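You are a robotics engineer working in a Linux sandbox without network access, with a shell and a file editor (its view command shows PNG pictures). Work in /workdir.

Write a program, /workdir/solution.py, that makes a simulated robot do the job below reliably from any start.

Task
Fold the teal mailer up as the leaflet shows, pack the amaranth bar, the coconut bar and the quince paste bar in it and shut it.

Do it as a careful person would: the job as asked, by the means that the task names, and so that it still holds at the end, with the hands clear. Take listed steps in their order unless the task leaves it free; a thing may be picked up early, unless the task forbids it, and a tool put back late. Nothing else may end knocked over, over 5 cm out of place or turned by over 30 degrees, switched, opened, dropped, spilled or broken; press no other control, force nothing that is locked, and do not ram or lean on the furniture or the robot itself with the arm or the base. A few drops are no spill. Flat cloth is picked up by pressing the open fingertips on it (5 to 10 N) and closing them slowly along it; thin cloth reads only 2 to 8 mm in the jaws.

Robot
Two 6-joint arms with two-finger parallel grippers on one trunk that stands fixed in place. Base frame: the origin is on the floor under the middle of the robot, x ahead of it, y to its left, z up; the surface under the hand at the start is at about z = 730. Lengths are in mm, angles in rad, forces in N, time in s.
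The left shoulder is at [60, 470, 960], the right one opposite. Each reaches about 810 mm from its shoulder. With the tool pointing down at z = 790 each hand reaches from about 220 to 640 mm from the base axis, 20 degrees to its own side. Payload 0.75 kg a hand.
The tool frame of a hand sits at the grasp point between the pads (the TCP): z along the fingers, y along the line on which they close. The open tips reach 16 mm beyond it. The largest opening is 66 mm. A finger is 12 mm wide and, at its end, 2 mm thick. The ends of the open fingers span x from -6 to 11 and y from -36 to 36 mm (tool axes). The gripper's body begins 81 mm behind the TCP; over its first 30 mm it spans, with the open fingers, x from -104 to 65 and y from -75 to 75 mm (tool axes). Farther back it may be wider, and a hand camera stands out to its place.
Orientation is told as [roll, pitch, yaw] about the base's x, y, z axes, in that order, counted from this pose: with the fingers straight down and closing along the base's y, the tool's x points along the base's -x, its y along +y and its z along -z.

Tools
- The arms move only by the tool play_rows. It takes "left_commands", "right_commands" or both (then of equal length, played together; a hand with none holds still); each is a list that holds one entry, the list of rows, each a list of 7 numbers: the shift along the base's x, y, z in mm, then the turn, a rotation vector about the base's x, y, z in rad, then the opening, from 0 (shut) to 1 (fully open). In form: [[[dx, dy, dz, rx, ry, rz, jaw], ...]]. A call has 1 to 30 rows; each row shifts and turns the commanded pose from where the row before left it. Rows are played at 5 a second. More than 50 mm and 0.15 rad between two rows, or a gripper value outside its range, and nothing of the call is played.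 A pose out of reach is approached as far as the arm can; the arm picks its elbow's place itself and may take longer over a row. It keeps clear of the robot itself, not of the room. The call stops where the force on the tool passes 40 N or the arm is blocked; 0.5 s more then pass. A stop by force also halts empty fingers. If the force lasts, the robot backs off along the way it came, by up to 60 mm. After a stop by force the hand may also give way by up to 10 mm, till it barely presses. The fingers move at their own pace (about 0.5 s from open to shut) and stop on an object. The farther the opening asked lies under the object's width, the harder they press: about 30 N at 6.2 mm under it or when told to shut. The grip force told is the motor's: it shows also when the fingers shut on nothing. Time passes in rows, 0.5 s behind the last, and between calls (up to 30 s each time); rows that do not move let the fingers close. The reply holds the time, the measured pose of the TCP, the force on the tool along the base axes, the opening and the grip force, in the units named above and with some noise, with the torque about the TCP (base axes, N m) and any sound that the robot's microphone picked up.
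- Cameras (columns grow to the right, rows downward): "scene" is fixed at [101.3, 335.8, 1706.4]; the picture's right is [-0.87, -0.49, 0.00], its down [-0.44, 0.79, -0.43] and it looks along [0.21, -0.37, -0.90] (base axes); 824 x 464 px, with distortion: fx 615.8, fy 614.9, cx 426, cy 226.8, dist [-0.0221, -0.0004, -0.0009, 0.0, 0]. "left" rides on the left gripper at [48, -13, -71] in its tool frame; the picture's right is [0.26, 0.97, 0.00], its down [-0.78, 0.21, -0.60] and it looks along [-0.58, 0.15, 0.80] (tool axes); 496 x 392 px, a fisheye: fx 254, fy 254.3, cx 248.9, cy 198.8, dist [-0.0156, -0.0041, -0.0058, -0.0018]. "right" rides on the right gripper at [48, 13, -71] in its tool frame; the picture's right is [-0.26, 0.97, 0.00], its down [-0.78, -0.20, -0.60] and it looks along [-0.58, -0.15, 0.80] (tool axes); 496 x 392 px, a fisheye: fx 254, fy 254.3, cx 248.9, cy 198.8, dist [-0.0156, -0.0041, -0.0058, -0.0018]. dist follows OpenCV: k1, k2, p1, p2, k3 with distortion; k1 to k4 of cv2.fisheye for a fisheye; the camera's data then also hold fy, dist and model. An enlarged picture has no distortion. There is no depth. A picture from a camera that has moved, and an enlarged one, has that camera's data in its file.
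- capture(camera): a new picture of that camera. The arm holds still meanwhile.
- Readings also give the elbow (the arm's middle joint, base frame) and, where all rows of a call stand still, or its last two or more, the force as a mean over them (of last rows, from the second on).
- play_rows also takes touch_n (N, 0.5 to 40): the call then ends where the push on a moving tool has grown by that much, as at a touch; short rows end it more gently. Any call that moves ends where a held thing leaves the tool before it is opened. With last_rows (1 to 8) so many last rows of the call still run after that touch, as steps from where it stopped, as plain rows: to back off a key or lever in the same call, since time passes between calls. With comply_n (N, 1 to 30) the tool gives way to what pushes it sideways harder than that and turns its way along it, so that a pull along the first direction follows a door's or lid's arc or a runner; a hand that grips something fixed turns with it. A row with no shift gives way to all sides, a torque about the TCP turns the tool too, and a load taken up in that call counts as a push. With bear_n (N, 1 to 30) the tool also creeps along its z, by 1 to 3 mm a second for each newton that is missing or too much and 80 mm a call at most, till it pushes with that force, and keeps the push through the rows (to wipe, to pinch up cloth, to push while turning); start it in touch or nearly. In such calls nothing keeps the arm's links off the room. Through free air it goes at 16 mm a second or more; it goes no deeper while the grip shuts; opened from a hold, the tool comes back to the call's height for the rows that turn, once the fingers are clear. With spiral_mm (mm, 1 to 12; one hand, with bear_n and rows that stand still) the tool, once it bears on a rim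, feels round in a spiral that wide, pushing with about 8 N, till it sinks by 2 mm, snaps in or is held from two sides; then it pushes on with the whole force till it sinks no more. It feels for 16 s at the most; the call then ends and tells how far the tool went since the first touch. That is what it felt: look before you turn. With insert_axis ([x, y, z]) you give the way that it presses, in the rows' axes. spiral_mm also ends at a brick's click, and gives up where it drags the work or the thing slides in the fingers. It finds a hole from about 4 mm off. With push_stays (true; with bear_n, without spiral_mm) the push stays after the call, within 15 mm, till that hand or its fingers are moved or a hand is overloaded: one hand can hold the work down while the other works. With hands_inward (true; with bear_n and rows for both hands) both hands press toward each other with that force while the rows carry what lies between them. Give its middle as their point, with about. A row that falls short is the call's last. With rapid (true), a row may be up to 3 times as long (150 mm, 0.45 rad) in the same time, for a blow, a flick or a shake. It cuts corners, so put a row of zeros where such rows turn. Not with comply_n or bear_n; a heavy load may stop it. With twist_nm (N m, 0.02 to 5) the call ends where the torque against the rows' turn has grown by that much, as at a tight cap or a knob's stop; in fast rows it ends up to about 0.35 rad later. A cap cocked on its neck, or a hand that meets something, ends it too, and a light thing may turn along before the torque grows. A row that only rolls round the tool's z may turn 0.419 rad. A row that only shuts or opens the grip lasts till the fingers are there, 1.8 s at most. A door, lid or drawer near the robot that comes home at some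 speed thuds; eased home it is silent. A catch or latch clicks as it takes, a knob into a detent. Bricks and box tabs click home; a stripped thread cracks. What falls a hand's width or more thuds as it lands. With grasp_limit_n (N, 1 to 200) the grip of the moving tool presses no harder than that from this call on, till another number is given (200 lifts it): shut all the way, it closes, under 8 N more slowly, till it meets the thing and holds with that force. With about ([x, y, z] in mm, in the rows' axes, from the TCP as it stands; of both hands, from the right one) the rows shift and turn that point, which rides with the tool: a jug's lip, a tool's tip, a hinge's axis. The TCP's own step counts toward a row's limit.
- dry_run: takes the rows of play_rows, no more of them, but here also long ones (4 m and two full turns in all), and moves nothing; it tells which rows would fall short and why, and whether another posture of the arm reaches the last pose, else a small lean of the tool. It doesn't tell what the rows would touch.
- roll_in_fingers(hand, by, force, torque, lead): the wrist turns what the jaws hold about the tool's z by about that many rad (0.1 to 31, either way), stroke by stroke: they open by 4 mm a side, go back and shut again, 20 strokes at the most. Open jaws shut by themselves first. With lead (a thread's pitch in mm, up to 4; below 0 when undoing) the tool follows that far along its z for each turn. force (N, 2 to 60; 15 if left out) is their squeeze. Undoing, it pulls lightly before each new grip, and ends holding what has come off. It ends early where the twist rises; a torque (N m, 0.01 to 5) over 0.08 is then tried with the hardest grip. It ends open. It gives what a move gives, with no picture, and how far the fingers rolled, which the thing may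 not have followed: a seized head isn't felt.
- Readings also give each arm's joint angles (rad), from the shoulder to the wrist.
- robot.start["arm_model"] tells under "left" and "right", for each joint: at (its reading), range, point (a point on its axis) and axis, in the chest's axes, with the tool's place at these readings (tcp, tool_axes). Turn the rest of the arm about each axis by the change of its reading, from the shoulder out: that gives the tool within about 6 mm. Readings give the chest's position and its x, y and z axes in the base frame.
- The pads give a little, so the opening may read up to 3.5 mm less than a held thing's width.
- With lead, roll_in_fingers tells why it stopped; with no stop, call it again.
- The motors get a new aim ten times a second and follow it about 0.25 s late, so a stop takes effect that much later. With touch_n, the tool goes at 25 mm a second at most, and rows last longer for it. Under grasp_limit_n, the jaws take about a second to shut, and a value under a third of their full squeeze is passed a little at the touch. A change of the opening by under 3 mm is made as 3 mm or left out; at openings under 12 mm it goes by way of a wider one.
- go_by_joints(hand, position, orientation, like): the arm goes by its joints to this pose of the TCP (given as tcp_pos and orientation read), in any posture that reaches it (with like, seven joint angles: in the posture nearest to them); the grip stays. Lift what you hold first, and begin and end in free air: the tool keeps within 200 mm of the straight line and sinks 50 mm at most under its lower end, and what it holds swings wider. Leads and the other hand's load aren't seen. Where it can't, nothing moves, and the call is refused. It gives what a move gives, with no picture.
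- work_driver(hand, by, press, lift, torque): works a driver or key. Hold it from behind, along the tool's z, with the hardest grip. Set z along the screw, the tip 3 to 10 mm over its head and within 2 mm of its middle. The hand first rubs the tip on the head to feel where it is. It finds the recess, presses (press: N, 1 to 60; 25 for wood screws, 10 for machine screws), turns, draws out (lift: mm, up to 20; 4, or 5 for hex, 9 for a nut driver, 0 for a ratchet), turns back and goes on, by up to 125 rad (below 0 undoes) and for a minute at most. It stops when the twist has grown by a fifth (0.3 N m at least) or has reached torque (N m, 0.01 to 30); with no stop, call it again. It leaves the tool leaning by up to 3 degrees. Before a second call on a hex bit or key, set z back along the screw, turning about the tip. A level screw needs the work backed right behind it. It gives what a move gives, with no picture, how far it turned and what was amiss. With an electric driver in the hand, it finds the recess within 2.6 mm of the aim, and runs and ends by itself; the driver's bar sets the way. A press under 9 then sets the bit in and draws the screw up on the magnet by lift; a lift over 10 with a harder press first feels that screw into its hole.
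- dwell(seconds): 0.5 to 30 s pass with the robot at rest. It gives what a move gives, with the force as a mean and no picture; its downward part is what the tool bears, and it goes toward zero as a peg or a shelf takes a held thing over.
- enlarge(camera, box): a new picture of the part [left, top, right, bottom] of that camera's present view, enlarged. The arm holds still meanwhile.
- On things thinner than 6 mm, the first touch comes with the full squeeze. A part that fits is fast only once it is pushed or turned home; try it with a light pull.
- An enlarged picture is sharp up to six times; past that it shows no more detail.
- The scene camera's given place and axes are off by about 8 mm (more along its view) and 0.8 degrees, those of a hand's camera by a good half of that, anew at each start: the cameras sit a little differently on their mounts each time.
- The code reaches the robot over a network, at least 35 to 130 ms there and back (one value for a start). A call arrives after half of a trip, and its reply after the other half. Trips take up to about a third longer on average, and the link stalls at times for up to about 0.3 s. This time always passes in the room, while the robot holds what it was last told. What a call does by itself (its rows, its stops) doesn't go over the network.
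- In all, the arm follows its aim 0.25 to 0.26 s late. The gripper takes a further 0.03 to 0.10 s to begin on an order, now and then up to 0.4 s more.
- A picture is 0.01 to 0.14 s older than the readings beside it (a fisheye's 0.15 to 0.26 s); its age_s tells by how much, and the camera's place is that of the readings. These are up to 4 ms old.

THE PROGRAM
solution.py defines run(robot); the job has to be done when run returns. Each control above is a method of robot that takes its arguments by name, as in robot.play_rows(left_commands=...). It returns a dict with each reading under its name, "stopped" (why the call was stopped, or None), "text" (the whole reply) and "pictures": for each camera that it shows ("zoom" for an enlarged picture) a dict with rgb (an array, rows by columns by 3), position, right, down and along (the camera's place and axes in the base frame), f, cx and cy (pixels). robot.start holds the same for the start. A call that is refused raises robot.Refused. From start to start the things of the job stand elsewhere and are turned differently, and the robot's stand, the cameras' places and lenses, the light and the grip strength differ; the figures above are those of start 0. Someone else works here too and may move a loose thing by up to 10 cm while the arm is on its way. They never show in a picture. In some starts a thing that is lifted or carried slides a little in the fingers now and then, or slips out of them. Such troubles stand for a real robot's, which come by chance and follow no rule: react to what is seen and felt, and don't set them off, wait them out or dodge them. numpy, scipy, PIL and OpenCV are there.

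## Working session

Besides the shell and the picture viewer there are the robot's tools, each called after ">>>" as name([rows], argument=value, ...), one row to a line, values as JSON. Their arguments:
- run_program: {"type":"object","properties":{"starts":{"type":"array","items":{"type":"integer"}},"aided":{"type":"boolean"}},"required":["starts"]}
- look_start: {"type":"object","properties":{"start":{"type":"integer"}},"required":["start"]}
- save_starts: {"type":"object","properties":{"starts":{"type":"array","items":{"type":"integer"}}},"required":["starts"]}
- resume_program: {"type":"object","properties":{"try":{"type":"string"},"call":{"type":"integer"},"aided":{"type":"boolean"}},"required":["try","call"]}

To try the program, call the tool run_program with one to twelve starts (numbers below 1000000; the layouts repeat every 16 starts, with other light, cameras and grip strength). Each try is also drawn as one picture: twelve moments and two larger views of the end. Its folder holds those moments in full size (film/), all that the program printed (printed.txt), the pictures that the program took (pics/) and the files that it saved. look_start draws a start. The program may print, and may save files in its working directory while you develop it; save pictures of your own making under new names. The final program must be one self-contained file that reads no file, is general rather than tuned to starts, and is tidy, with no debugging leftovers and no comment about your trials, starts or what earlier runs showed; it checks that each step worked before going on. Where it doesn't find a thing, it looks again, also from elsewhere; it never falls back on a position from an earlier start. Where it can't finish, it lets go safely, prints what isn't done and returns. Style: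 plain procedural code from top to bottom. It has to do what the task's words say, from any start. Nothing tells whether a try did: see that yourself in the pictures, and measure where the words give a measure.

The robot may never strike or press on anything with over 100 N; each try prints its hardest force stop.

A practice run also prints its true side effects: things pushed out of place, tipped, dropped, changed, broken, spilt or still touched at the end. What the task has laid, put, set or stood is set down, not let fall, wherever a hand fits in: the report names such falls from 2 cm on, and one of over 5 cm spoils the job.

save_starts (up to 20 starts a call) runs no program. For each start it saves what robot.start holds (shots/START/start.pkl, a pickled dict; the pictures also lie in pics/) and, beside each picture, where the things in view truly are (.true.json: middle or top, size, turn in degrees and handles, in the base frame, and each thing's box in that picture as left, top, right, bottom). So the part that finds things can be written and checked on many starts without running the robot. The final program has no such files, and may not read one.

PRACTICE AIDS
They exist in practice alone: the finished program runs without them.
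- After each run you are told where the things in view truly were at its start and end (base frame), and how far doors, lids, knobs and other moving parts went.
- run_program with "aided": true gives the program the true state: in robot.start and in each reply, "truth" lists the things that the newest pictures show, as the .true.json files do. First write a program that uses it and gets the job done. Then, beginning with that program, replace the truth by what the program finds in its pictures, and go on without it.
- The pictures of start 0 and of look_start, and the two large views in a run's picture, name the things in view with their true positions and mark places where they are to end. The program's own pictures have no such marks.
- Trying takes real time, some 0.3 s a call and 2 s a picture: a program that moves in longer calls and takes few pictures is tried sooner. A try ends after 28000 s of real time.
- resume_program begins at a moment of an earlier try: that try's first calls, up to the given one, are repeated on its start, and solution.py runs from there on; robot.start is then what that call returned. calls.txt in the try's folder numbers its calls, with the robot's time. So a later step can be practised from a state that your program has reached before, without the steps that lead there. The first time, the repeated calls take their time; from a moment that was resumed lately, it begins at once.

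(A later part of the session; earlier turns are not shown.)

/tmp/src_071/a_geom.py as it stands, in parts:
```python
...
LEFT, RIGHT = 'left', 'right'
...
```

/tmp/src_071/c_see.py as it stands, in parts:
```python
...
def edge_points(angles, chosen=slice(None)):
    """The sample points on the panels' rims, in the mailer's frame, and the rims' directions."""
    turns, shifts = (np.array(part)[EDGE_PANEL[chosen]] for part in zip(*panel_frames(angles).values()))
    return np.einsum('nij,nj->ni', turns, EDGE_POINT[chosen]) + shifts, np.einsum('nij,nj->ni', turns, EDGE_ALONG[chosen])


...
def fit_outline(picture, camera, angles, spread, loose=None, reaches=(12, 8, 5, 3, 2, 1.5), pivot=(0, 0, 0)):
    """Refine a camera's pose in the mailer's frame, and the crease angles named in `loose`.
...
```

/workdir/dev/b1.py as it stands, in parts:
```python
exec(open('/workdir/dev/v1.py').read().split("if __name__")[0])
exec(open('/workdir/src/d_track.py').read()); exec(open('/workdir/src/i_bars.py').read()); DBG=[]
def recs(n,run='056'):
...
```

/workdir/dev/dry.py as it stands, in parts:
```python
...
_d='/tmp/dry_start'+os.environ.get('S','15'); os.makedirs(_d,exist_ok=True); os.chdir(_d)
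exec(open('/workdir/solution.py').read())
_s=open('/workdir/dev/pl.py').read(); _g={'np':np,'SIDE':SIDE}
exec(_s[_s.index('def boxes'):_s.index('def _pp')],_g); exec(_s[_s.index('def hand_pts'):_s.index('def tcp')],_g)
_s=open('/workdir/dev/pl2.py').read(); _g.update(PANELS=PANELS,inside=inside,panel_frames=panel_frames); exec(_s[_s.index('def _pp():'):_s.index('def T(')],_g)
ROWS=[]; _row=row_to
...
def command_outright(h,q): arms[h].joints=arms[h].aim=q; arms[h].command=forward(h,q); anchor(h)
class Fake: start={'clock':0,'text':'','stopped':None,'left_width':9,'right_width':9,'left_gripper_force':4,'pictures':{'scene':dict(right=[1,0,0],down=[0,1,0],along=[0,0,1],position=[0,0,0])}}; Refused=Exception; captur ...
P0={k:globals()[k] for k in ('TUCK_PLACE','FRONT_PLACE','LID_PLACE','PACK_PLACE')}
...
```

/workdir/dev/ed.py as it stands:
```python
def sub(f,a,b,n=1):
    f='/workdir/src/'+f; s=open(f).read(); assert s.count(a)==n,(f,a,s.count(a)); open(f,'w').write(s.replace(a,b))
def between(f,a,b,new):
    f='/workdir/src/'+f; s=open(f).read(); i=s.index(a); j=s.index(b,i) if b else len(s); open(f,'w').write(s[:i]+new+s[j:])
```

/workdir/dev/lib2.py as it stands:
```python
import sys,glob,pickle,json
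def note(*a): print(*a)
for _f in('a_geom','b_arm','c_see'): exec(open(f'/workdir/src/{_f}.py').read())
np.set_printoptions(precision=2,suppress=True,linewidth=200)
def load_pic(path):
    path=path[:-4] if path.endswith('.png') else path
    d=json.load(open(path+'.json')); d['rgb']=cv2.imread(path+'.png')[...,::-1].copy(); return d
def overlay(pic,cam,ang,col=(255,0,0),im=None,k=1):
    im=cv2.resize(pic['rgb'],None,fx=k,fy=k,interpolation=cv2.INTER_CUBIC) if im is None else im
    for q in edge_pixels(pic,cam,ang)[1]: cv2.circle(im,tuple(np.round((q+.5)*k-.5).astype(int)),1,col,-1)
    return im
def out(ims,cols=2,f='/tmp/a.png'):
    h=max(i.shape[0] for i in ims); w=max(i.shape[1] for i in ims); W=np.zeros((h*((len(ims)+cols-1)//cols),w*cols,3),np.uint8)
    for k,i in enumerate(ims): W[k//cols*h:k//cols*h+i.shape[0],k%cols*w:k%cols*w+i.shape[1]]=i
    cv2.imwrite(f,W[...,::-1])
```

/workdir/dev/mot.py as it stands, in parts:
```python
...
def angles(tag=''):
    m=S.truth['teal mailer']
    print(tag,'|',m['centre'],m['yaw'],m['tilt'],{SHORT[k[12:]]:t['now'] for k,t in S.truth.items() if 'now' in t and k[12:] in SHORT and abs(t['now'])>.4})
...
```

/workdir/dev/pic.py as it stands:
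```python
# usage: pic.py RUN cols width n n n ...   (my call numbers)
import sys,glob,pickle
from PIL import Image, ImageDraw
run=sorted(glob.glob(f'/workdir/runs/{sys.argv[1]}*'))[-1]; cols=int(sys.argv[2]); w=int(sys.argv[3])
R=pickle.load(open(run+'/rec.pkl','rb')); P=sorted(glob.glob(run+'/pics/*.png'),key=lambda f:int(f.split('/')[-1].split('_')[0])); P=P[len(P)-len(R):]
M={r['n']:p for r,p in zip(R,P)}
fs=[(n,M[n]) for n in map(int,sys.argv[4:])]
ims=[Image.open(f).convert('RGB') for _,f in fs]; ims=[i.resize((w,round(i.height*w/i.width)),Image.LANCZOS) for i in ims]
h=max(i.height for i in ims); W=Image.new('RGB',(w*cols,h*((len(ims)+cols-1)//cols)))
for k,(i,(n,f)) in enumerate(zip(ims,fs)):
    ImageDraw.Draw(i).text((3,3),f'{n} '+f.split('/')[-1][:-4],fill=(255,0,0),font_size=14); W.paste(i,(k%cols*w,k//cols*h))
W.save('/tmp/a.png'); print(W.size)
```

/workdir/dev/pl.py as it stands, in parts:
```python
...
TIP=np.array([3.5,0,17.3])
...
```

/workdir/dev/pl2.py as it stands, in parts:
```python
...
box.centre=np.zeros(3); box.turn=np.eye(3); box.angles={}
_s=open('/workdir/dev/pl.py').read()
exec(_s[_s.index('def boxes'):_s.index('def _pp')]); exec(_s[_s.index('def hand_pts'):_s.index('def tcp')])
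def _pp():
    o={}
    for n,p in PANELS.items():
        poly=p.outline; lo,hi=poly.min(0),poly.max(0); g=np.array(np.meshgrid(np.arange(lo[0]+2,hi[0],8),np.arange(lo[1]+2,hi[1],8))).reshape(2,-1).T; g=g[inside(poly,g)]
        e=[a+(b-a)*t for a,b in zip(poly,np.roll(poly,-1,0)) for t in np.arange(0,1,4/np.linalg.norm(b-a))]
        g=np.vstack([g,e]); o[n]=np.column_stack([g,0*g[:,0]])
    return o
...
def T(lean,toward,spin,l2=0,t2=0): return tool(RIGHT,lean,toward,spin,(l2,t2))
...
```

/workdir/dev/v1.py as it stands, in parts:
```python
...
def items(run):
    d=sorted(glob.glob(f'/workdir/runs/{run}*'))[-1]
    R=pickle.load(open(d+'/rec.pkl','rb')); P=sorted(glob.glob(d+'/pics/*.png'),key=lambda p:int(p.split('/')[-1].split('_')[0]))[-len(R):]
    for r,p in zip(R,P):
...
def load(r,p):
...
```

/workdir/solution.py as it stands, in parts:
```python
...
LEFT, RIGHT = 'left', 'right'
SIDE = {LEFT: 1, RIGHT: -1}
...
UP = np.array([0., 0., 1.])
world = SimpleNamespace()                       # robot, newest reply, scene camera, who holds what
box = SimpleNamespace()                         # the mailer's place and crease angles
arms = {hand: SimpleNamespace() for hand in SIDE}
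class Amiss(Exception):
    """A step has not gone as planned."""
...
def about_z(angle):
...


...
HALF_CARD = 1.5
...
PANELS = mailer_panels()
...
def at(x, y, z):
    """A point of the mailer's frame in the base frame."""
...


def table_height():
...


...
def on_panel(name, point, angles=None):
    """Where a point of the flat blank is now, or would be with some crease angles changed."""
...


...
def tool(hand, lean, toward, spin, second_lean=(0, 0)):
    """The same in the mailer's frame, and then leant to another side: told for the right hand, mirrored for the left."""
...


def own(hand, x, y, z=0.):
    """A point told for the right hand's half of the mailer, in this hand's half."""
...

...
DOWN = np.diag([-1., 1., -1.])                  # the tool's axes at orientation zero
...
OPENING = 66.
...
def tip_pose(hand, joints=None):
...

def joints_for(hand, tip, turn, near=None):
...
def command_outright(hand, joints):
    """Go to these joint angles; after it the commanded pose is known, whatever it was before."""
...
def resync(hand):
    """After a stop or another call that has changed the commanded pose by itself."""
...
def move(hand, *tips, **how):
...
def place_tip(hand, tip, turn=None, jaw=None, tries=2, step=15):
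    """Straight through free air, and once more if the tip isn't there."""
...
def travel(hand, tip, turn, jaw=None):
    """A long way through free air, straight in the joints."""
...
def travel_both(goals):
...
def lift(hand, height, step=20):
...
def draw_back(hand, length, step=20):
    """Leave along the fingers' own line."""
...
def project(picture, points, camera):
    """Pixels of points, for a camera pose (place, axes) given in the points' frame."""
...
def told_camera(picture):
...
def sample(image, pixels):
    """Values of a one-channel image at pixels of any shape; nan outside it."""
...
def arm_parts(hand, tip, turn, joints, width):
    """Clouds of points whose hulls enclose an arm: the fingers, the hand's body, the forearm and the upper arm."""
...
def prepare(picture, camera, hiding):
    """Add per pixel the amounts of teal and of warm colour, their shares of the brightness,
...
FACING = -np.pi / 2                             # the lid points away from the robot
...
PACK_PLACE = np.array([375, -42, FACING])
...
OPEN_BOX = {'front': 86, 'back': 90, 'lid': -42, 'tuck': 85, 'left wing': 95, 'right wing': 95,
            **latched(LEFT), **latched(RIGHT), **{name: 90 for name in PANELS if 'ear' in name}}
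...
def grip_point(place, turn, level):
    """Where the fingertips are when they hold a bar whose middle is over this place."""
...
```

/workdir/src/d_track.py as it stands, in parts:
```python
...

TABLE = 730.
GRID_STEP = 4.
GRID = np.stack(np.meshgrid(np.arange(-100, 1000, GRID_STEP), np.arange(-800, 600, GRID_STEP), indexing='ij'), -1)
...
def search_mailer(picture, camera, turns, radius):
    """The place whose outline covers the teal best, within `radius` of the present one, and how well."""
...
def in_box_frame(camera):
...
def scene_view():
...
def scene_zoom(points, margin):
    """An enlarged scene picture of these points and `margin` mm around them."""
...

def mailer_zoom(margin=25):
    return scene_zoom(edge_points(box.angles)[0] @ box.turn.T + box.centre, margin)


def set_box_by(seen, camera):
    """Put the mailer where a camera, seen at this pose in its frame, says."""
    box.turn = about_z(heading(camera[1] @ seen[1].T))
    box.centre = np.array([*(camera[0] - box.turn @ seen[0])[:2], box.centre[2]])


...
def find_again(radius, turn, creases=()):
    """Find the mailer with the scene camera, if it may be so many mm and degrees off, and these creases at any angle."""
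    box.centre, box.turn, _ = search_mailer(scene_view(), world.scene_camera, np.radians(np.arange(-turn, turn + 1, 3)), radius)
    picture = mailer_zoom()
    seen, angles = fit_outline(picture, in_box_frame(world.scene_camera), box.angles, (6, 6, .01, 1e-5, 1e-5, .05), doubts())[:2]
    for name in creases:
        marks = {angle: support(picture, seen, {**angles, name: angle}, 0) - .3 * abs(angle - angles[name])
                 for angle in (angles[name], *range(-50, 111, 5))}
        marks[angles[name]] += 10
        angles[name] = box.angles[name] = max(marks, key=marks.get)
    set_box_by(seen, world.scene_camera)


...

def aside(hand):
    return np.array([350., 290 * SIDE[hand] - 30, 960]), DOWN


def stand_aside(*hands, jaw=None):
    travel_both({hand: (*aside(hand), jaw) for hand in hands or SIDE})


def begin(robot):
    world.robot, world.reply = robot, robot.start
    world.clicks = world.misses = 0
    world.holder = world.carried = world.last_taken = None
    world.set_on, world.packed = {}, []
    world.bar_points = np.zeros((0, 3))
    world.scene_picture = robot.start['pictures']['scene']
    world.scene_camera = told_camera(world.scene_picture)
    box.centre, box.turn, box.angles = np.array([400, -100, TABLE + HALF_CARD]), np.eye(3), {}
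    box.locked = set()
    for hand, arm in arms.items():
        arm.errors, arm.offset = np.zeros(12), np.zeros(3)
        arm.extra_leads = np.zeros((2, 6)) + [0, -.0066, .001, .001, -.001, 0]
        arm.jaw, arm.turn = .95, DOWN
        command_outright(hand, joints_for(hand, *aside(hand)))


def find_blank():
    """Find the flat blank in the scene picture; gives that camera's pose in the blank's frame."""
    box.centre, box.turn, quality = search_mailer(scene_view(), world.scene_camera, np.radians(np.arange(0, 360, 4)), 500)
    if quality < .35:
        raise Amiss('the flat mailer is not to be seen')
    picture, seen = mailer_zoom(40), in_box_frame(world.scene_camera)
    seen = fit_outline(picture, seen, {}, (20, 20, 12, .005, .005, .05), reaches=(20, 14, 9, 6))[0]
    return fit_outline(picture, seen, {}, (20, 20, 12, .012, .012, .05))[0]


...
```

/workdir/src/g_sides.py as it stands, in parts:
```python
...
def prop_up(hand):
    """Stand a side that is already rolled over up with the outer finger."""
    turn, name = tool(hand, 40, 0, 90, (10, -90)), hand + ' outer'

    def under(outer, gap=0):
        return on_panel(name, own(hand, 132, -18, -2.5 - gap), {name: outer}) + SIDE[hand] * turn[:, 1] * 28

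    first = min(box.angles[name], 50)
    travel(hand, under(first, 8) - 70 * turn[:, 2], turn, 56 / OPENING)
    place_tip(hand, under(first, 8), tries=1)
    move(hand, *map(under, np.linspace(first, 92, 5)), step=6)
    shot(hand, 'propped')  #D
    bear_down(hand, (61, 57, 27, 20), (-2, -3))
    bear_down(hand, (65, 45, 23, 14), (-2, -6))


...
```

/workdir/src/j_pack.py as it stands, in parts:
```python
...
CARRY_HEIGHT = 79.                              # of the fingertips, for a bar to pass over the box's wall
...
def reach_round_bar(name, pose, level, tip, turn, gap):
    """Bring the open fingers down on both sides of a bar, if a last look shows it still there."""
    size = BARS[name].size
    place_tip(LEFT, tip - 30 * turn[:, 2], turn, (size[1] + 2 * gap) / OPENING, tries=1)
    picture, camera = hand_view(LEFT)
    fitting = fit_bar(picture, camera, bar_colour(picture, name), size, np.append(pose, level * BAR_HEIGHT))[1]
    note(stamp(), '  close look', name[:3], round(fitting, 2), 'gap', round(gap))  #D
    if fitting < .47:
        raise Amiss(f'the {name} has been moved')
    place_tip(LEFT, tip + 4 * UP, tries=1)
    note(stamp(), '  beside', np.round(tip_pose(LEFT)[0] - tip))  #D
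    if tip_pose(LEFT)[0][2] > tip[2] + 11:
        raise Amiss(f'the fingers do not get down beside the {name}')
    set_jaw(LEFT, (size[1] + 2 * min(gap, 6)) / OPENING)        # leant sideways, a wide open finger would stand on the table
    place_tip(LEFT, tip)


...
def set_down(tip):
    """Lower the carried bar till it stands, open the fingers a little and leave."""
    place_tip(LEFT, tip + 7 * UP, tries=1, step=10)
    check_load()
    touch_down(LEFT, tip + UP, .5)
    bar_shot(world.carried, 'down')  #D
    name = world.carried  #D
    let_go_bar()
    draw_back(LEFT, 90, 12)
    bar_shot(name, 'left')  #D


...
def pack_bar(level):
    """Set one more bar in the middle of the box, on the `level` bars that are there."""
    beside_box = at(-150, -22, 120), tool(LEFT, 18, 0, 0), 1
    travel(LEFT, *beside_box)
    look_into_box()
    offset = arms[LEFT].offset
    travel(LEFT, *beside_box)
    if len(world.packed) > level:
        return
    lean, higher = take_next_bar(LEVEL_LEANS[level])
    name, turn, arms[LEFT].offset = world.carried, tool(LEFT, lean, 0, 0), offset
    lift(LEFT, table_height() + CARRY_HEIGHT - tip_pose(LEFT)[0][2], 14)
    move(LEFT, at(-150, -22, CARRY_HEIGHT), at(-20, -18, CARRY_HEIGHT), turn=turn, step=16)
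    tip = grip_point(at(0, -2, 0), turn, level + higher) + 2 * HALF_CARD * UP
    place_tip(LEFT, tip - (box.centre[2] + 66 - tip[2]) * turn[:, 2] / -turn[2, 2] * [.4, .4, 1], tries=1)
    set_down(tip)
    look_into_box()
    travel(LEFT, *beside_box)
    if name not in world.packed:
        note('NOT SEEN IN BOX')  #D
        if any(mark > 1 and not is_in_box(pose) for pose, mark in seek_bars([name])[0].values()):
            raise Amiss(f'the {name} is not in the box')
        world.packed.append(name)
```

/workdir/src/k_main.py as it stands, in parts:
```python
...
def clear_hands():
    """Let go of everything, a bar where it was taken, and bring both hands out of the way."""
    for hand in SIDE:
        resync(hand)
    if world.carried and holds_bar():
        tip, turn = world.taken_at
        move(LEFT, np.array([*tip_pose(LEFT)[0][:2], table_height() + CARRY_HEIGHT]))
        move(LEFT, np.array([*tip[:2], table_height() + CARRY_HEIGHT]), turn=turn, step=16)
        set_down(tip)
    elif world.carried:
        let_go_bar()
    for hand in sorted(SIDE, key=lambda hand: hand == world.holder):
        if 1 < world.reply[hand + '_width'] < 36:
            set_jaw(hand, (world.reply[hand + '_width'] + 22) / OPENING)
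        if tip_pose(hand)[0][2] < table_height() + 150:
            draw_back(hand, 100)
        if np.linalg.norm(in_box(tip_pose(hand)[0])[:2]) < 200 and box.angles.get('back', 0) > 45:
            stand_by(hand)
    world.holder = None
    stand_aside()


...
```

```bash
cd /workdir; cat > dev/pk2.py <<'EOF'
import os,sys
os.makedirs('/tmp/dry_start15',exist_ok=True); os.chdir('/tmp/dry_start15')
exec(open('/workdir/solution.py').read())
_s=open('/workdir/dev/pl.py').read(); _g={'np':np,'SIDE':SIDE}
exec(_s[_s.index('def boxes'):_s.index('def _pp')],_g); exec(_s[_s.index('def hand_pts'):_s.index('def tcp')],_g)
_s=open('/workdir/dev/pl2.py').read(); _g.update(PANELS=PANELS,inside=inside,panel_frames=panel_frames); exec(_s[_s.index('def _pp():'):_s.index('def T(')],_g)
box.centre=np.array([*PACK_PLACE[:2],731.5]); box.turn=about_z(FACING)
for a in arms.values(): a.errors=np.zeros(12); a.offset=np.zeros(3)
for lid in (-46,):
  box.angles={**OPEN_BOX,'lid':lid}
  P,L=_g['cloud'](box.angles); P=P@box.turn.T+box.centre
  for level,leans in ((0,(14,22)),(1,(14,22,32)),(2,(14,22,32,40))):
    for lean in leans:
      out=[]
      for skew,y in ((0,-2),(6,-1),(12,0)):
        turn=about_z(np.radians(skew))@tool(LEFT,lean,0,0)
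        tip=grip_point(at(0,y,0),turn,level)+3*UP
        b=f=(99,'')
        for back in range(0,91,10):
            p=tip-back*turn[:,2]-turn@TIP; Q=(P-p)@turn; d=_g['body_d'](LEFT,Q)-1.5; i,j=np.unravel_index(d.argmin(),d.shape)
            b=min(b,(round(d.min()),_g['BN'][j]+'/'+_g['NAMES'][L[i]]+str(back))); d=np.minimum(_g['fing_d'](Q,44,1),_g['fing_d'](Q,44,-1))-1.5
            f=min(f,(round(d.min()),_g['NAMES'][L[d.argmin()]]+str(back)))
        q=joints_for(LEFT,tip,turn)
        out.append(f'{skew}: {b} {f} q2 {q[1]:.2f} q5 {q[4]:.2f}')
      print(lid,level,lean,' | '.join(out))
EOF
python3 dev/pk2.py; grep -n "def boxes" -A22 dev/pl.py
```

```text
-46 0 14 0: (5, 'rail/lid0') (3, 'floor0') q2 1.00 q5 0.96 | 6: (7, 'rail/left wing40') (1, 'front0') q2 1.00 q5 0.93 | 12: (1, 'rail/left wing30') (-1, 'front0') q2 0.99 q5 0.91
-46 0 22 0: (-6, 'rail/left wing50') (-3, 'left wing40') q2 0.93 q5 0.76 | 6: (-9, 'rail/left wing40') (0, 'front0') q2 0.92 q5 0.71 | 12: (-12, 'rail/left wing30') (-3, 'front0') q2 0.91 q5 0.68
-46 1 14 0: (15, 'rail/tuck30') (11, 'lid0') q2 0.98 q5 0.98 | 6: (10, 'rail/left wing20') (10, 'front0') q2 0.97 q5 0.96 | 12: (5, 'rail/left wing10') (9, 'front0') q2 0.96 q5 0.94
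-46 1 22 0: (-2, 'rail/left wing30') (0, 'left wing30') q2 0.90 q5 0.78 | 6: (-5, 'rail/left wing20') (3, 'left wing10') q2 0.89 q5 0.74 | 12: (-7, 'rail/left wing20') (6, 'front0') q2 0.88 q5 0.71
-46 1 32 0: (-14, 'rail/left wing30') (-4, 'left wing20') q2 0.85 q5 0.59 | 6: (-14, 'rail/left wing20') (1, 'left wing0') q2 0.83 q5 0.52 | 12: (-14, 'rail/left wing10') (0, 'front0') q2 0.82 q5 0.45
-46 2 14 0: (15, 'rail/tuck20') (17, 'left wing10') q2 0.95 q5 1.01 | 6: (14, 'rail/left wing10') (14, 'left wing10') q2 0.94 q5 0.99 | 12: (8, 'rail/left wing0') (13, 'left wing0') q2 0.93 q5 0.97
-46 2 22 0: (4, 'rail/left wing20') (4, 'left wing20') q2 0.87 q5 0.81 | 6: (0, 'rail/left wing10') (5, 'left wing10') q2 0.86 q5 0.77 | 12: (-4, 'rail/left wing0') (8, 'left wing0') q2 0.85 q5 0.74
-46 2 32 0: (-12, 'rail/left wing20') (-3, 'left wing10') q2 0.81 q5 0.61 | 6: (-13, 'rail/left wing10') (1, 'left wing0') q2 0.80 q5 0.54 | 12: (-13, 'rail/left wing0') (6, 'left wing0') q2 0.78 q5 0.48
-46 2 40 0: (-14, 'rail/left wing10') (-4, 'left wing0') q2 0.80 q5 0.53 | 6: (-14, 'rail/left wing0') (1, 'left wing0') q2 0.78 q5 0.43 | 12: (-13, 'rail/left wing0') (6, 'left wing0') q2 0.76 q5 0.34
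6:def boxes(h):
7-    s=-SIDE[h]
8-    return np.array([[-21,21,-75,75,-98,-73],[-40,30,-22,22,-135,-85],[-114,-62,-24,24,-137,-94],[-65,-38,-15,15,-134,-110],[42,64,13*s-13,13*s+13,-92,-70],[20,45,7*s-8,7*s+8,-90,-82],[-32,32,-32,32,-200,-135],[-45,45,-45,45,-255,-200]],float)
9-BN=['rail','motor','housing','bracket','cube','stalk','wrist','wrist2']
10-def body_d(h,q):
11-    B=boxes(h); d=np.maximum(B[None,:,0::2]-q[:,None],q[:,None]-B[None,:,1::2])
12-    return np.linalg.norm(np.maximum(d,0),axis=2)+np.minimum(d.max(2),0)
13-def fing_d(q,w,s):
14-    a=17.3-q[:,2]; ac=np.clip(a,0,90); y=q[:,1]*s-w/2
15-    dx=np.maximum((np.maximum(-1.55-.339*ac,-26)-q[:,0])*.95,(q[:,0]-np.minimum(8.5+.209*ac+np.clip(ac-52,0,10),30))*.98)
16-    dy=np.maximum(np.minimum(.088*ac,6)-y,(y-np.minimum(1+.408*ac,27))*.93); dz=np.maximum(-a,a-90)
17-    d=np.column_stack([dx,dy,dz]); return np.linalg.norm(np.maximum(d,0),axis=1)+np.minimum(d.max(1),0)
18-def _pp():
19-    o={}
20-    for n,(_,_,_,poly) in PANELS.items():
21-        poly=np.array(poly,float); lo,hi=poly.min(0),poly.max(0); g=np.array(np.meshgrid(np.arange(lo[0]+2,hi[0],7),np.arange(lo[1]+2,hi[1],7))).reshape(2,-1).T; g=g[inside(poly,g)]
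22-        e=[a+(b-a)*t for a,b in zip(poly,np.roll(poly,-1,0)) for t in np.arange(0,1,3/np.linalg.norm(b-a))]
23-        g=np.vstack([g,e]); o[n]=np.column_stack([g,0*g[:,0]])
24-    return o
25-PP=_pp(); NAMES=list(PP)
26-def cloud(ang):
27-    T=panel_frames(ang); return np.vstack([PP[n]@T[n][0].T+T[n][1] for n in NAMES]),np.concatenate([[i]*len(PP[n]) for i,n in enumerate(NAMES)])
28-def on_panel(ang,n,p):
```

```bash
cd /workdir; python3 dev/pic.py 072_start97 3 500 582 585 587; ls runs/072_start97 runs/072_start97/film
```

```text
(1500, 395)
runs/072_start97:
calls.txt
film
film.png
log.txt
pics
printed.txt
rec.pkl
s1.pkl
s10.pkl
s11.pkl
s12.pkl
s13.pkl
s14.pkl
s15.pkl
s16.pkl
s17.pkl
s18.pkl
s19.pkl
s2.pkl
s20.pkl
s21.pkl
s22.pkl
s23.pkl
s3.pkl
s4.pkl
s5.pkl
s6.pkl
s7.pkl
s8.pkl
s9.pkl
solution.py

runs/072_start97/film:
00_0s.png
01_44s.png
02_93s.png
03_136s.png
04_203s.png
05_302s.png
06_491s.png
07_640s.png
08_788s.png
09_926s.png
10_1141s.png
11_1371s.png
```

```bash
cd /workdir; python3 - <<'EOF'
s=open('dev/pk2.py').read()
s=s[:s.index('for lid in (-46,):')]+'''
for lid in (-46,):
  box.angles={**OPEN_BOX,'lid':lid}
  P,L=_g['cloud'](box.angles); P=P@box.turn.T+box.centre
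  for level,leans in ((0,(14,22)),(1,(14,22,28,32)),(2,(14,22,32,40))):
    for lean in leans:
      out=[]
      for x,y in ((0,-2),(10,-2),(16,-2),(10,-2-5*level)):
        turn=tool(LEFT,lean,0,0)
        tip=grip_point(at(x,y,0),turn,level)+3*UP
        b=f=(99,'')
        for up in range(0,91,10):
            p=tip+up*UP-turn@TIP; Q=(P-p)@turn; d=_g['body_d'](LEFT,Q)-1.5; i,j=np.unravel_index(d.argmin(),d.shape)
            b=min(b,(round(d.min()),_g['BN'][j]+'/'+_g['NAMES'][L[i]]+str(up))); d=np.minimum(_g['fing_d'](Q,44,1),_g['fing_d'](Q,44,-1))-1.5
            f=min(f,(round(d.min()),_g['NAMES'][L[d.argmin()]]+str(up)))
        q=joints_for(LEFT,tip,turn)
        out.append(f'{x},{y}: {b[0]} {b[1]} {f[0]} {f[1]}')
      print(lid,level,lean,' | '.join(out), f'q2 {q[1]:.2f} q3 {q[2]:.2f}')
'''
open('dev/pk2.py','w').write(s)
EOF
python3 dev/pk2.py
```

```text
-46 0 14 0,-2: 5 rail/lid0 3 floor0 | 10,-2: 6 rail/lid0 3 floor0 | 16,-2: 5 rail/lid0 3 floor0 | 10,-2: 6 rail/lid0 3 floor0 q2 1.04 q3 0.91
-46 0 22 0,-2: 2 rail/lid0 3 front0 | 10,-2: 1 rail/lid0 3 floor0 | 16,-2: 2 rail/lid0 3 front0 | 10,-2: 1 rail/lid0 3 floor0 q2 0.96 q3 1.10
-46 1 14 0,-2: 15 rail/tuck30 11 lid0 | 10,-2: 15 rail/tuck30 11 back0 | 16,-2: 15 rail/tuck30 11 lid0 | 10,-7: 20 rail/lid0 6 front0 q2 1.00 q3 0.94
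-46 1 22 0,-2: 8 rail/left wing10 9 back0 | 10,-2: 12 rail/lid0 9 lid0 | 16,-2: 12 rail/lid0 9 back0 | 10,-7: 16 rail/lid0 5 front0 q2 0.92 q3 1.13
-46 1 28 0,-2: -1 rail/left wing10 3 left wing30 | 10,-2: 9 rail/left wing10 7 lid0 | 16,-2: 9 rail/lid0 8 lid0 | 10,-7: 9 rail/left wing0 4 front0 q2 0.88 q3 1.24
-46 1 32 0,-2: -6 rail/left wing20 -1 left wing30 | 10,-2: 2 rail/left wing20 4 lid0 | 16,-2: 3 cube/left top0 4 lid0 | 10,-7: 2 rail/left wing20 1 front0 q2 0.86 q3 1.31
-46 2 14 0,-2: 15 rail/tuck20 17 lid0 | 10,-2: 15 rail/tuck20 17 back0 | 16,-2: 15 rail/tuck20 17 lid0 | 10,-12: 25 rail/tuck20 9 front0 q2 0.96 q3 0.96
-46 2 22 0,-2: 8 rail/left wing0 10 left wing0 | 10,-2: 15 rail/tuck20 16 lid0 | 16,-2: 15 rail/tuck20 16 back0 | 10,-12: 18 rail/left wing0 8 front0 q2 0.88 q3 1.15
-46 2 32 0,-2: -6 rail/left wing0 -1 left wing10 | 10,-2: 2 rail/left wing0 8 left wing20 | 16,-2: 8 rail/left wing0 14 back0 | 10,-12: 2 rail/left wing0 6 front0 q2 0.82 q3 1.33
-46 2 40 0,-2: -13 rail/left wing0 -4 left wing0 | 10,-2: -6 rail/left wing10 1 left wing20 | 16,-2: -2 rail/left wing10 7 left wing20 | 10,-12: -6 rail/left wing10 4 front0 q2 0.80 q3 1.44
```

View /workdir/runs/072_start97/film/10_1141s.png

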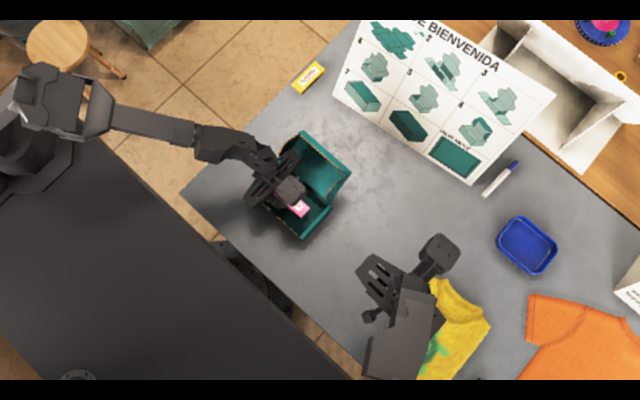

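```bash
cd /workdir; rm -rf /tmp/src_072; cp -r src /tmp/src_072; python3 - <<'EOF'
exec(open('/workdir/dev/ed.py').read())
# 1: where the hands wait
sub('d_track.py','''def aside(hand):
    return np.array([350., 290 * SIDE[hand] - 30, 960]), DOWN


def stand_aside(*hands, jaw=None):
    travel_both({hand: (*aside(hand), jaw) for hand in hands or SIDE})
''','''WAITING_PLACES = [(350, 290), (410, 470), (370, 640), (280, 740)]      # ahead and to the hand's own side
WORK_AREA = np.array([(x, y, TABLE) for x in range(240, 601, 20) for y in range(-260, 161, 20)])


def waiting_places(hand):
    """Where a hand can wait, first the places in which its arm hides least of the work from the scene camera."""
    def hidden_share(tip):
        parts = arm_parts(hand, tip, DOWN, joints_for(hand, tip, DOWN), OPENING)
        free = prepare(dict(world.scene_picture), world.scene_camera, parts)['free']
        return np.mean(sample(free, project(world.scene_picture, WORK_AREA, world.scene_camera)[None]) < 9999)

    return sorted((np.array([x, y * SIDE[hand] - 30, 960.]) for x, y in WAITING_PLACES),
                  key=lambda tip: max(hidden_share(tip), .1))


def stand_aside(*hands):
    travel_both({hand: (arms[hand].waiting[0], DOWN, None) for hand in hands or SIDE})
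''')
sub('d_track.py','''        arm.jaw, arm.turn = .95, DOWN
        command_outright(hand, joints_for(hand, *aside(hand)))
''','''        arm.jaw, arm.turn, arm.waiting = .95, DOWN, waiting_places(hand)
        command_outright(hand, joints_for(hand, arm.waiting[0], DOWN))
''')
sub('d_track.py','''    box.centre, box.turn, quality = search_mailer(scene_view(), world.scene_camera, np.radians(np.arange(0, 360, 4)), 500)
    if quality < .35:
        raise Amiss('the flat mailer is not to be seen')
''','''    centre, turn, quality = search_mailer(scene_view(), world.scene_camera, np.radians(np.arange(0, 360, 4)), 500)
    if quality < .35:
        for arm in arms.values():               # for the next look the arms wait elsewhere
            arm.waiting.append(arm.waiting.pop(0))
        raise Amiss('the flat mailer is not to be seen')
    box.centre, box.turn = centre, turn
''')
# 2: propping a sprung wall up
sub('g_sides.py','''    turn, name = tool(hand, 40, 0, 90, (10, -90)), hand + ' outer'

    def under(outer, gap=0):
        return on_panel(name, own(hand, 132, -18, -2.5 - gap), {name: outer}) + SIDE[hand] * turn[:, 1] * 28

    first = min(box.angles[name], 50)
    travel(hand, under(first, 8) - 70 * turn[:, 2], turn, 56 / OPENING)
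''','''    turn, name = tool(hand, 23, 0, 90, (10, -90)), hand + ' outer'

    def under(outer, gap=0):
        point = on_panel(name, own(hand, np.interp(outer, [50, 90], [138, 131]), -18, -2.5), {name: outer})
        return point + box.turn @ own(hand, gap, 0) + SIDE[hand] * turn[:, 1] * 30

    first = min(box.angles[name], 50)
    travel(hand, under(first, 9) - 70 * turn[:, 2], turn, 60 / OPENING)
''')
sub('g_sides.py','place_tip(hand, under(first, 8), tries=1)','place_tip(hand, under(first, 9), tries=1)')
sub('k_main.py','''        resync(hand)
''','''        resync(hand)
        arms[hand].turn = tip_pose(hand)[1]
''')
# 3: clear of the left wing
sub('j_pack.py','''    """Lower the carried bar till it stands, open the fingers a little and leave."""''','''    """Lower the carried bar till it stands, open the fingers a little and leave straight upward."""''')
sub('j_pack.py','''    draw_back(LEFT, 90, 12)
''','''    lift(LEFT, table_height() + 92 - tip[2], 12)
''')
sub('j_pack.py','''    move(LEFT, at(-150, -22, CARRY_HEIGHT), at(-20, -18, CARRY_HEIGHT), turn=turn, step=16)
    tip = grip_point(at(0, -2, 0), turn, level + higher) + 2 * HALF_CARD * UP
    place_tip(LEFT, tip - (box.centre[2] + 66 - tip[2]) * turn[:, 2] / -turn[2, 2] * [.4, .4, 1], tries=1)
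''','''    along = .4 * lean                           # the more the hand leans, the farther it keeps from the left wing
    move(LEFT, at(-150, -22, CARRY_HEIGHT), at(along - 5, -18, CARRY_HEIGHT), turn=turn, step=16)
    tip = grip_point(at(along, -2, 0), turn, level + higher) + 2 * HALF_CARD * UP
    place_tip(LEFT, np.array([*tip[:2], box.centre[2] + 66]), tries=1)
''')
sub('j_pack.py','if fitting < .47:','if fitting < .55:')
EOF
grep -n "aside(" src/*.py | grep -v "def " ; sh dev/mk.sh g1
cat > /tmp/as.py <<'EOF'
import os,glob,json
os.makedirs('/tmp/dry_start15',exist_ok=True); os.chdir('/tmp/dry_start15')
exec(open('/workdir/solution.py').read())
from PIL import Image
for a in arms.values(): a.errors=np.zeros(12); a.offset=np.zeros(3)
seen={}
for f in sorted(glob.glob('/workdir/runs/*/pics/*scene*.json'))+sorted(glob.glob('/workdir/shots/*/pics/*scene*.json')):
    if 'true' in f: continue
    s=int(re.findall(r'(\d+)/pics',f)[0])
    seen.setdefault(s,f)
print(len(seen))
for s,f in sorted(seen.items()):
    p=json.load(open(f)); p['rgb']=np.array(Image.open(f[:-5]+'.png').convert('RGB'))
    if p['rgb'].shape[1]!=824 and 0: continue
    world.scene_picture=p; world.scene_camera=told_camera(p); o=[]
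    for hand in SIDE:
        r=[]
        for x,y in WAITING_PLACES:
            tip=np.array([x,y*SIDE[hand]-30,960.])
            parts = arm_parts(hand, tip, DOWN, joints_for(hand, tip, DOWN), OPENING)
            free = prepare(dict(p), world.scene_camera, parts)['free']
            r.append(round(float(np.mean(sample(free, project(p, WORK_AREA, world.scene_camera)[None]) < 9999)),2))
        o.append(r)
    if max(o[0][0],o[1][0])>.04: print(s,np.round(world.scene_camera[0]),o)
EOF
python3 /tmp/as.py
```

```text
src/d_track.py:233:        stand_aside(hand)
src/e_drag.py:96:        stand_aside()
src/f_fold.py:153:    stand_aside()
src/f_fold.py:201:            stand_aside(RIGHT)
src/h_lid.py:55:    stand_aside(RIGHT)
src/h_lid.py:135:    stand_aside()
src/j_pack.py:237:            return stand_aside(LEFT)
src/k_main.py:50:    stand_aside()
76
0 [ 101.  336. 1706.] [[0.09, 0.0, 0.0, 0.0], [0.0, 0.0, 0.0, 0.0]]
8 [  38.  914. 1496.] [[0.4, 0.6, 0.93, 1.0], [0.0, 0.0, 0.0, 0.0]]
48 [ 125.  337. 1727.] [[0.09, 0.0, 0.0, 0.0], [0.0, 0.0, 0.0, 0.0]]
64 [ 262. -663. 1316.] [[0.0, 0.0, 0.0, 0.0], [0.41, 0.91, 0.95, 0.0]]
86 [ 167.  289. 1673.] [[0.06, 0.0, 0.0, 0.0], [0.0, 0.0, 0.0, 0.0]]
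95 [ 154.  353. 1694.] [[0.13, 0.0, 0.0, 0.0], [0.0, 0.0, 0.0, 0.0]]
100 [ 272. -598. 1442.] [[0.0, 0.0, 0.0, 0.0], [0.81, 0.68, 0.0, 0.0]]
```

```bash
cd /workdir; cat > /tmp/as2.py <<'EOF'
exec(open('/tmp/as.py').read().split('for s,f in sorted(seen')[0])
for s,hand in ((8,LEFT),(64,RIGHT),(100,RIGHT),(95,LEFT)):
    f=seen[s]; p=json.load(open(f)); p['rgb']=np.array(Image.open(f[:-5]+'.png').convert('RGB'))
    cam=told_camera(p); print(s, np.round(cam[0]))
    for x in (200,280,350,420,500):
        r=[]
        for y in (290,360,430,500,570,640,740,840):
            tip=np.array([x,y*SIDE[hand]-30,960.])
            try: parts = arm_parts(hand, tip, DOWN, joints_for(hand, tip, DOWN), OPENING)
            except Amiss: r.append(' -- '); continue
            free = prepare(dict(p), cam, parts)['free']
            r.append('%.2f'%float(np.mean(sample(free, project(p, WORK_AREA, cam)[None]) < 9999)))
        print(x,' '.join(r))
print({s:np.round(told_camera(json.load(open(f)))[0]).astype(int).tolist() for s,f in sorted(seen.items())})
EOF
python3 /tmp/as2.py
```

```text
76
8 [  38.  914. 1496.]
200 0.36 0.60 0.82 0.96 0.99 0.96 0.88 0.81
280 0.37 0.57 0.77 0.89 0.95 0.99 1.00 1.00
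350 0.40 0.45 0.59 0.71 0.82 0.93 1.00 1.00
420 0.43 0.45 0.53 0.65 0.79 0.95 1.00 0.65
500 0.67 0.69 0.73 0.81 0.91 0.98 0.75 0.02
64 [ 262. -663. 1316.]
200 0.17 0.36 0.31 0.07 0.00 0.00 0.00 0.00
280 0.47 0.78 0.92 0.95 0.94 0.49 0.00 0.00
350 0.41 0.71 0.91 0.95 0.95 0.95 0.48 0.00
420 0.22 0.42 0.74 0.95 0.95 0.95 0.85 0.00
500 0.04 0.23 0.59 0.95 0.95 0.95 0.23  -- 
100 [ 272. -598. 1442.]
200 0.22 0.18 0.04 0.00 0.00 0.00 0.00 0.00
280 0.62 0.69 0.41 0.12 0.00 0.00 0.00 0.00
350 0.81 1.00 0.77 0.36 0.05 0.00 0.00 0.00
420 0.83 0.99 0.91 0.55 0.18 0.01 0.00 0.00
500 0.84 1.00 0.87 0.57 0.24 0.01 0.00  -- 
95 [ 154.  353. 1694.]
200 0.08 0.00 0.00 0.00 0.00 0.00 0.00 0.00
280 0.15 0.00 0.00 0.00 0.00 0.00 0.00 0.00
350 0.13 0.00 0.00 0.00 0.00 0.00 0.00 0.00
420 0.06 0.00 0.00 0.00 0.00 0.00 0.00 0.00
500 0.00 0.00 0.00 0.00 0.00 0.00 0.00 0.00
{0: [101, 336, 1706], 1: [189, -74, 1693], 2: [285, 28, 1718], 3: [2, -131, 1997], 4: [223, 60, 1700], 5: [321, 74, 1714], 6: [106, -102, 1665], 7: [66, -98, 1638], 8: [38, 914, 1496], 9: [325, -82, 1694], 10: [301, -271, 1633], 11: [273, 24, 1705], 12: [100, -45, 1640], 13: [11, -79, 2017], 14: [295, -6, 1753], 15: [102, 326, 2008], 17: [265, -171, 1715], 18: [110, 107, 1664], 19: [71, -76, 2023], 20: [298, 30, 1730], 21: [180, 100, 1674], 22: [149, 245, 2041], 25: [297, 40, 1678], 26: [240, 58, 1644], 28: [258, 136, 1668], 30: [274, 82, 1739], 31: [162, 218, 1720], 33: [259, 99, 1678], 38: [276, 265, 1706], 42: [322, -60, 1666], 44: [200, 136, 1660], 47: [221, 46, 1715], 48: [125, 337, 1727], 49: [238, 60, 1684], 50: [179, 160, 1683], 54: [266, 173, 1728], 56: [259, 52, 1697], 57: [317, -119, 1688], 58: [310, 62, 1657], 60: [172, -70, 1658], 62: [238, 16, 1742], 63: [-54, -29, 2016], 64: [262, -663, 1316], 65: [195, -14, 1688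], 66: [139, 70, 1674], 69: [270, 107, 1692], 71: [-230, -30, 2326], 72: [182, 48, 1680], 73: [332, -86, 1691], 74: [313, -130, 1671], 76: [228, -18, 1672], 78: [79, 76, 1696], 82: [90, -66, 1667], 83: [208, -4, 1698], 84: [69, -196, 2006], 86: [167, 289, 1673], 88: [187, 220, 1649], 89: [125, -75, 1638], 90: [328, 204, 1619], 91: [219, 230, 1660], 92: [48, 2, 1624], 93: [25, 132, 2005], 94: [274, -24, 1752], 95: [154, 353, 1694], 96: [162, 221, 1718], 97: [298, -212, 1718], 99: [86, -90, 1657], 100: [272, -598, 1442], 103: [281, -45, 1692], 105: [253, -64, 1678], 106: [319, -166, 1659], 108: [216, 117, 1673], 110: [216, 206, 1695], 124: [58, 0, 1628], 140: [247, 45, 1675], 156: [116, 88, 1645]}
```

```bash
cd /workdir; python3 - <<'EOF'
exec(open('/workdir/dev/ed.py').read())
between('d_track.py','WAITING_PLACES = [','def begin(robot):','''def aside(hand, x=350, y=290):
    return np.array([x, y * SIDE[hand] - 30, 960.])


def stand_aside(*hands):
    travel_both({hand: (aside(hand), DOWN, None) for hand in hands or SIDE})


def places_out_of_view(hand):
    """Where a hand can wait for a scene picture, first the places in which its arm hides least of the work."""
    work = np.array([(x, y, TABLE) for x in range(240, 601, 20) for y in range(-260, 161, 20)])

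    def hidden_share(tip):
        parts = arm_parts(hand, tip, DOWN, joints_for(hand, tip, DOWN), OPENING)
        free = prepare(dict(world.scene_picture), world.scene_camera, parts)['free']
        return np.mean(sample(free, project(world.scene_picture, work, world.scene_camera)[None]) < 9999)

    places = [aside(hand), aside(hand, 410, 470), aside(hand, 370, 640), aside(hand, 280, 740)]
    return sorted(places, key=lambda tip: max(hidden_share(tip), .15))


''')
sub('d_track.py','''        arm.jaw, arm.turn, arm.waiting = .95, DOWN, waiting_places(hand)
        command_outright(hand, joints_for(hand, arm.waiting[0], DOWN))
''','''        arm.jaw, arm.turn, arm.waiting_places = .95, DOWN, places_out_of_view(hand)
        command_outright(hand, joints_for(hand, aside(hand), DOWN))
''')
between('d_track.py','''    centre, turn, quality = search_mailer(scene_view()''','''    seen = fit_outline(picture, seen, {}, (20, 20, 12, .005''','''    box.centre = np.array([*TABLE_MIDDLE, box.centre[2]])
    picture, quality = spot_mailer(np.arange(0, 360, 4), 500, 40)
    if quality < .35:
        for arm in arms.values():               # for the next look the arms wait elsewhere
            arm.waiting_places.append(arm.waiting_places.pop(0))
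        raise Amiss('the flat mailer is not to be seen')
    seen = in_box_frame(world.scene_camera)
''')
sub('d_track.py','np.array([400, -100, TABLE + HALF_CARD])','np.array([*TABLE_MIDDLE, TABLE + HALF_CARD])')
sub('d_track.py','TABLE = 730.\n','TABLE, TABLE_MIDDLE = 730., (400, -100)\n')
between('d_track.py','def mailer_zoom(margin=25):','def set_box_by','''def spot_mailer(turns, radius, margin):
    """Seek the mailer in the scene picture, the arms out of the way; gives an enlarged picture and the match's quality."""
    travel_both({hand: (arm.waiting_places[0], DOWN, None) for hand, arm in arms.items()})
    box.centre, box.turn, quality = search_mailer(scene_view(), world.scene_camera, np.radians(turns), radius)
    picture = scene_zoom(edge_points(box.angles)[0] @ box.turn.T + box.centre, margin)
    stand_aside()
    return picture, quality


''')
sub('d_track.py','''    box.centre, box.turn, _ = search_mailer(scene_view(), world.scene_camera, np.radians(np.arange(-turn, turn + 1, 3)), radius)
    picture = mailer_zoom()
''','''    picture = spot_mailer(np.arange(-turn, turn + 1, 3), radius, 25)[0]
''')
EOF
cat dev/ed.py; sed -n 55,85p src/d_track.py; sed -n 160,215p src/d_track.py; sh dev/mk.sh g1; sed -i "s/^class Fake/def places_out_of_view(h): return []\nclass Fake/" dev/dry.py; S=17 python3 dev/dry.py 19 20 21 | cut -c1-200 | grep -v "travel\b" | head -40
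```

```text
def sub(f,a,b,n=1):
    f='/workdir/src/'+f; s=open(f).read(); assert s.count(a)==n,(f,a,s.count(a)); open(f,'w').write(s.replace(a,b))
def between(f,a,b,new):
    f='/workdir/src/'+f; s=open(f).read(); i=s.index(a); j=s.index(b,i) if b else len(s); open(f,'w').write(s[:i]+new+s[j:])
    pixels = project(picture, points, world.scene_camera)
    room = margin * picture['f'] / np.linalg.norm(np.mean(points, 0) - world.scene_camera[0])
    low, high = pixels.min(0) - room, pixels.max(0) + room
    half = np.array([width, height]) / 2 * np.clip(((high - low) / [width, height]).max(), 1 / 6, .99)
    middle = np.clip((low + high) / 2, half, [width, height] - half)
    area = [float(v) for v in (*(middle - half), *(middle + half))]
    return prepare(world.robot.enlarge(camera='scene', box=area)['pictures']['zoom'], world.scene_camera, hiding_parts())


def spot_mailer(turns, radius, margin):
    """Seek the mailer in the scene picture, the arms out of the way; gives an enlarged picture and the match's quality."""
    travel_both({hand: (arm.waiting_places[0], DOWN, None) for hand, arm in arms.items()})
    box.centre, box.turn, quality = search_mailer(scene_view(), world.scene_camera, np.radians(turns), radius)
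    picture = scene_zoom(edge_points(box.angles)[0] @ box.turn.T + box.centre, margin)
    stand_aside()
    return picture, quality


def set_box_by(seen, camera):
    """Put the mailer where a camera, seen at this pose in its frame, says."""
    box.turn = about_z(heading(camera[1] @ seen[1].T))
    box.centre = np.array([*(camera[0] - box.turn @ seen[0])[:2], box.centre[2]])


def doubts(spread=4):
    """How far each crease that has been bent and is not locked may be from the angle that it is thought to have."""
    return {name: spread for name in PANELS if name in box.angles and name not in box.locked}


def best_choice(picture, camera, angles, choices):
    """The crease angles, as they are or changed by the choice that the picture supports best."""
    box.angles, box.turn = angles, about_z(heading(camera[1] @ seen[1].T))
    shift = tip_pose(hand)[0] - at(*tip_by_camera(hand, seen)[0])
    box.centre, arms[hand].offset = box.centre + shift * [1, 1, 0], -shift * UP
    return picture


def measure(hand, crease, low, high, step=4):
    box.angles.setdefault(crease, 0)
    look(hand, [{crease: angle} for angle in range(low, high + 1, step)])
    return box.angles[crease]


# ---------------------------------------------------------------- getting ready

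def aside(hand, x=350, y=290):
    return np.array([x, y * SIDE[hand] - 30, 960.])


def stand_aside(*hands):
    travel_both({hand: (aside(hand), DOWN, None) for hand in hands or SIDE})


def places_out_of_view(hand):
    """Where a hand can wait for a scene picture, first the places in which its arm hides least of the work."""
    work = np.array([(x, y, TABLE) for x in range(240, 601, 20) for y in range(-260, 161, 20)])

    def hidden_share(tip):
        parts = arm_parts(hand, tip, DOWN, joints_for(hand, tip, DOWN), OPENING)
        free = prepare(dict(world.scene_picture), world.scene_camera, parts)['free']
        return np.mean(sample(free, project(world.scene_picture, work, world.scene_camera)[None]) < 9999)

    places = [aside(hand), aside(hand, 410, 470), aside(hand, 370, 640), aside(hand, 280, 740)]
    return sorted(places, key=lambda tip: max(hidden_share(tip), .15))


def begin(robot):
    world.robot, world.reply = robot, robot.start
    world.clicks = world.misses = 0
    world.holder = world.carried = world.last_taken = None
    world.set_on, world.packed = {}, []
    world.bar_points = np.zeros((0, 3))
    world.scene_picture = robot.start['pictures']['scene']
    world.scene_camera = told_camera(world.scene_picture)
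    box.centre, box.turn, box.angles = np.array([*TABLE_MIDDLE, TABLE + HALF_CARD]), np.eye(3), {}
    box.locked = set()
    for hand, arm in arms.items():
        arm.errors, arm.offset = np.zeros(12), np.zeros(3)
        arm.extra_leads = np.zeros((2, 6)) + [0, -.0066, .001, .001, -.001, 0]
        arm.jaw, arm.turn, arm.waiting_places = .95, DOWN, places_out_of_view(hand)
        command_outright(hand, joints_for(hand, aside(hand), DOWN))


def find_blank():
    """Find the flat blank in the scene picture; gives that camera's pose in the blank's frame."""
    box.centre = np.array([*TABLE_MIDDLE, box.centre[2]])
    picture, quality = spot_mailer(np.arange(0, 360, 4), 500, 40)
19 l L2046 take_next_bar>take_bar>reach_round_bar>place_tip>move body (76, 'rail/left top') fing (85, 'left top') hand 99 low 74 plat 99 q2 0.63 q5 0.57 q46 0.9
19 l L2048 lift>move body (80, 'rail/lid') fing (99, '') hand 99 low 86 plat 99 q2 0.60 q5 0.60 q46 0.9
19 l L2050 move body (23, 'rail/left wing') fing (16, 'left inner') hand 99 low 99 plat 73 q2 0.90 q5 0.63 q46 1.0
19 l L2052 place_tip>move body (28, 'rail/tuck') fing (38, 'left wing') hand 99 low 99 plat 95 q2 0.98 q5 1.01 q46 0.7
19 l L2053 set_down>place_tip>move body (12, 'rail/lid') fing (10, 'floor') hand 99 low 84 plat 99 q2 1.06 q5 0.92 q46 0.8
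19 l L2053 set_down>touch_down body (8, 'rail/lid') fing (4, 'floor') hand 99 low 78 plat 99 q2 1.07 q5 0.91 q46 0.8
19 l L2053 set_down>lift>move body (15, 'rail/lid') fing (10, 'front') hand 99 low 88 plat 99 q2 1.06 q5 0.93 q46 0.8
20 l L2046 take_next_bar>take_bar>reach_round_bar>place_tip>move body (62, 'rail/lid') fing (72, 'lid') hand 99 low 68 plat 99 q2 1.15 q5 0.97 q46 0.3
20 l L2048 lift>move body (61, 'rail/lid') fing (99, '') hand 99 low 81 plat 99 q2 1.12 q5 0.99 q46 0.2
20 l L2050 move body (21, 'rail/left wing') fing (16, 'left top') hand 99 low 99 plat 73 q2 0.97 q5 0.64 q46 1.1
20 l L2052 place_tip>move body (28, 'rail/tuck') fing (36, 'left wing') hand 99 low 99 plat 95 q2 0.93 q5 0.91 q46 0.8
20 l L2053 set_down>place_tip>move body (22, 'rail/left wing') fing (26, 'floor') hand 99 low 94 plat 99 q2 0.99 q5 0.84 q46 0.8
20 l L2053 set_down>touch_down body (18, 'rail/lid') fing (20, 'floor') hand 99 low 88 plat 99 q2 1.00 q5 0.83 q46 0.8
20 l L2053 set_down>lift>move body (22, 'rail/left wing') fing (15, 'front') hand 99 low 99 plat 99 q2 0.98 q5 0.85 q46 0.8
21 l L2046 take_next_bar>take_bar>reach_round_bar>place_tip>move body (13, 'housing/tuck') fing (76, 'left outer') hand 99 low 66 plat 99 q2 0.83 q5 0.81 q46 1.4
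21 l L2048 lift>move body (15, 'housing/tuck') fing (76, 'lid') hand 99 low 78 plat 99 q2 0.81 q5 0.83 q46 1.3
21 l L2050 move body (21, 'rail/left wing') fing (16, 'left inner') hand 99 low 99 plat 72 q2 0.83 q5 0.60 q46 1.3
21 l L2052 place_tip>move body (26, 'rail/left wing') fing (34, 'left wing') hand 99 low 99 plat 95 q2 0.91 q5 0.86 q46 0.8
21 l L2053 set_down>place_tip>move body (20, 'rail/left wing') fing (30, 'left wing') hand 99 low 99 plat 99 q2 0.94 q5 0.82 q46 0.8
21 l L2053 set_down>touch_down body (20, 'rail/left wing') fing (30, 'left wing') hand 99 low 99 plat 99 q2 0.95 q5 0.81 q46 0.9
21 l L2053 set_down>lift>move body (20, 'rail/left wing') fing (20, 'left wing') hand 99 low 99 plat 99 q2 0.93 q5 0.83 q46 0.8
```

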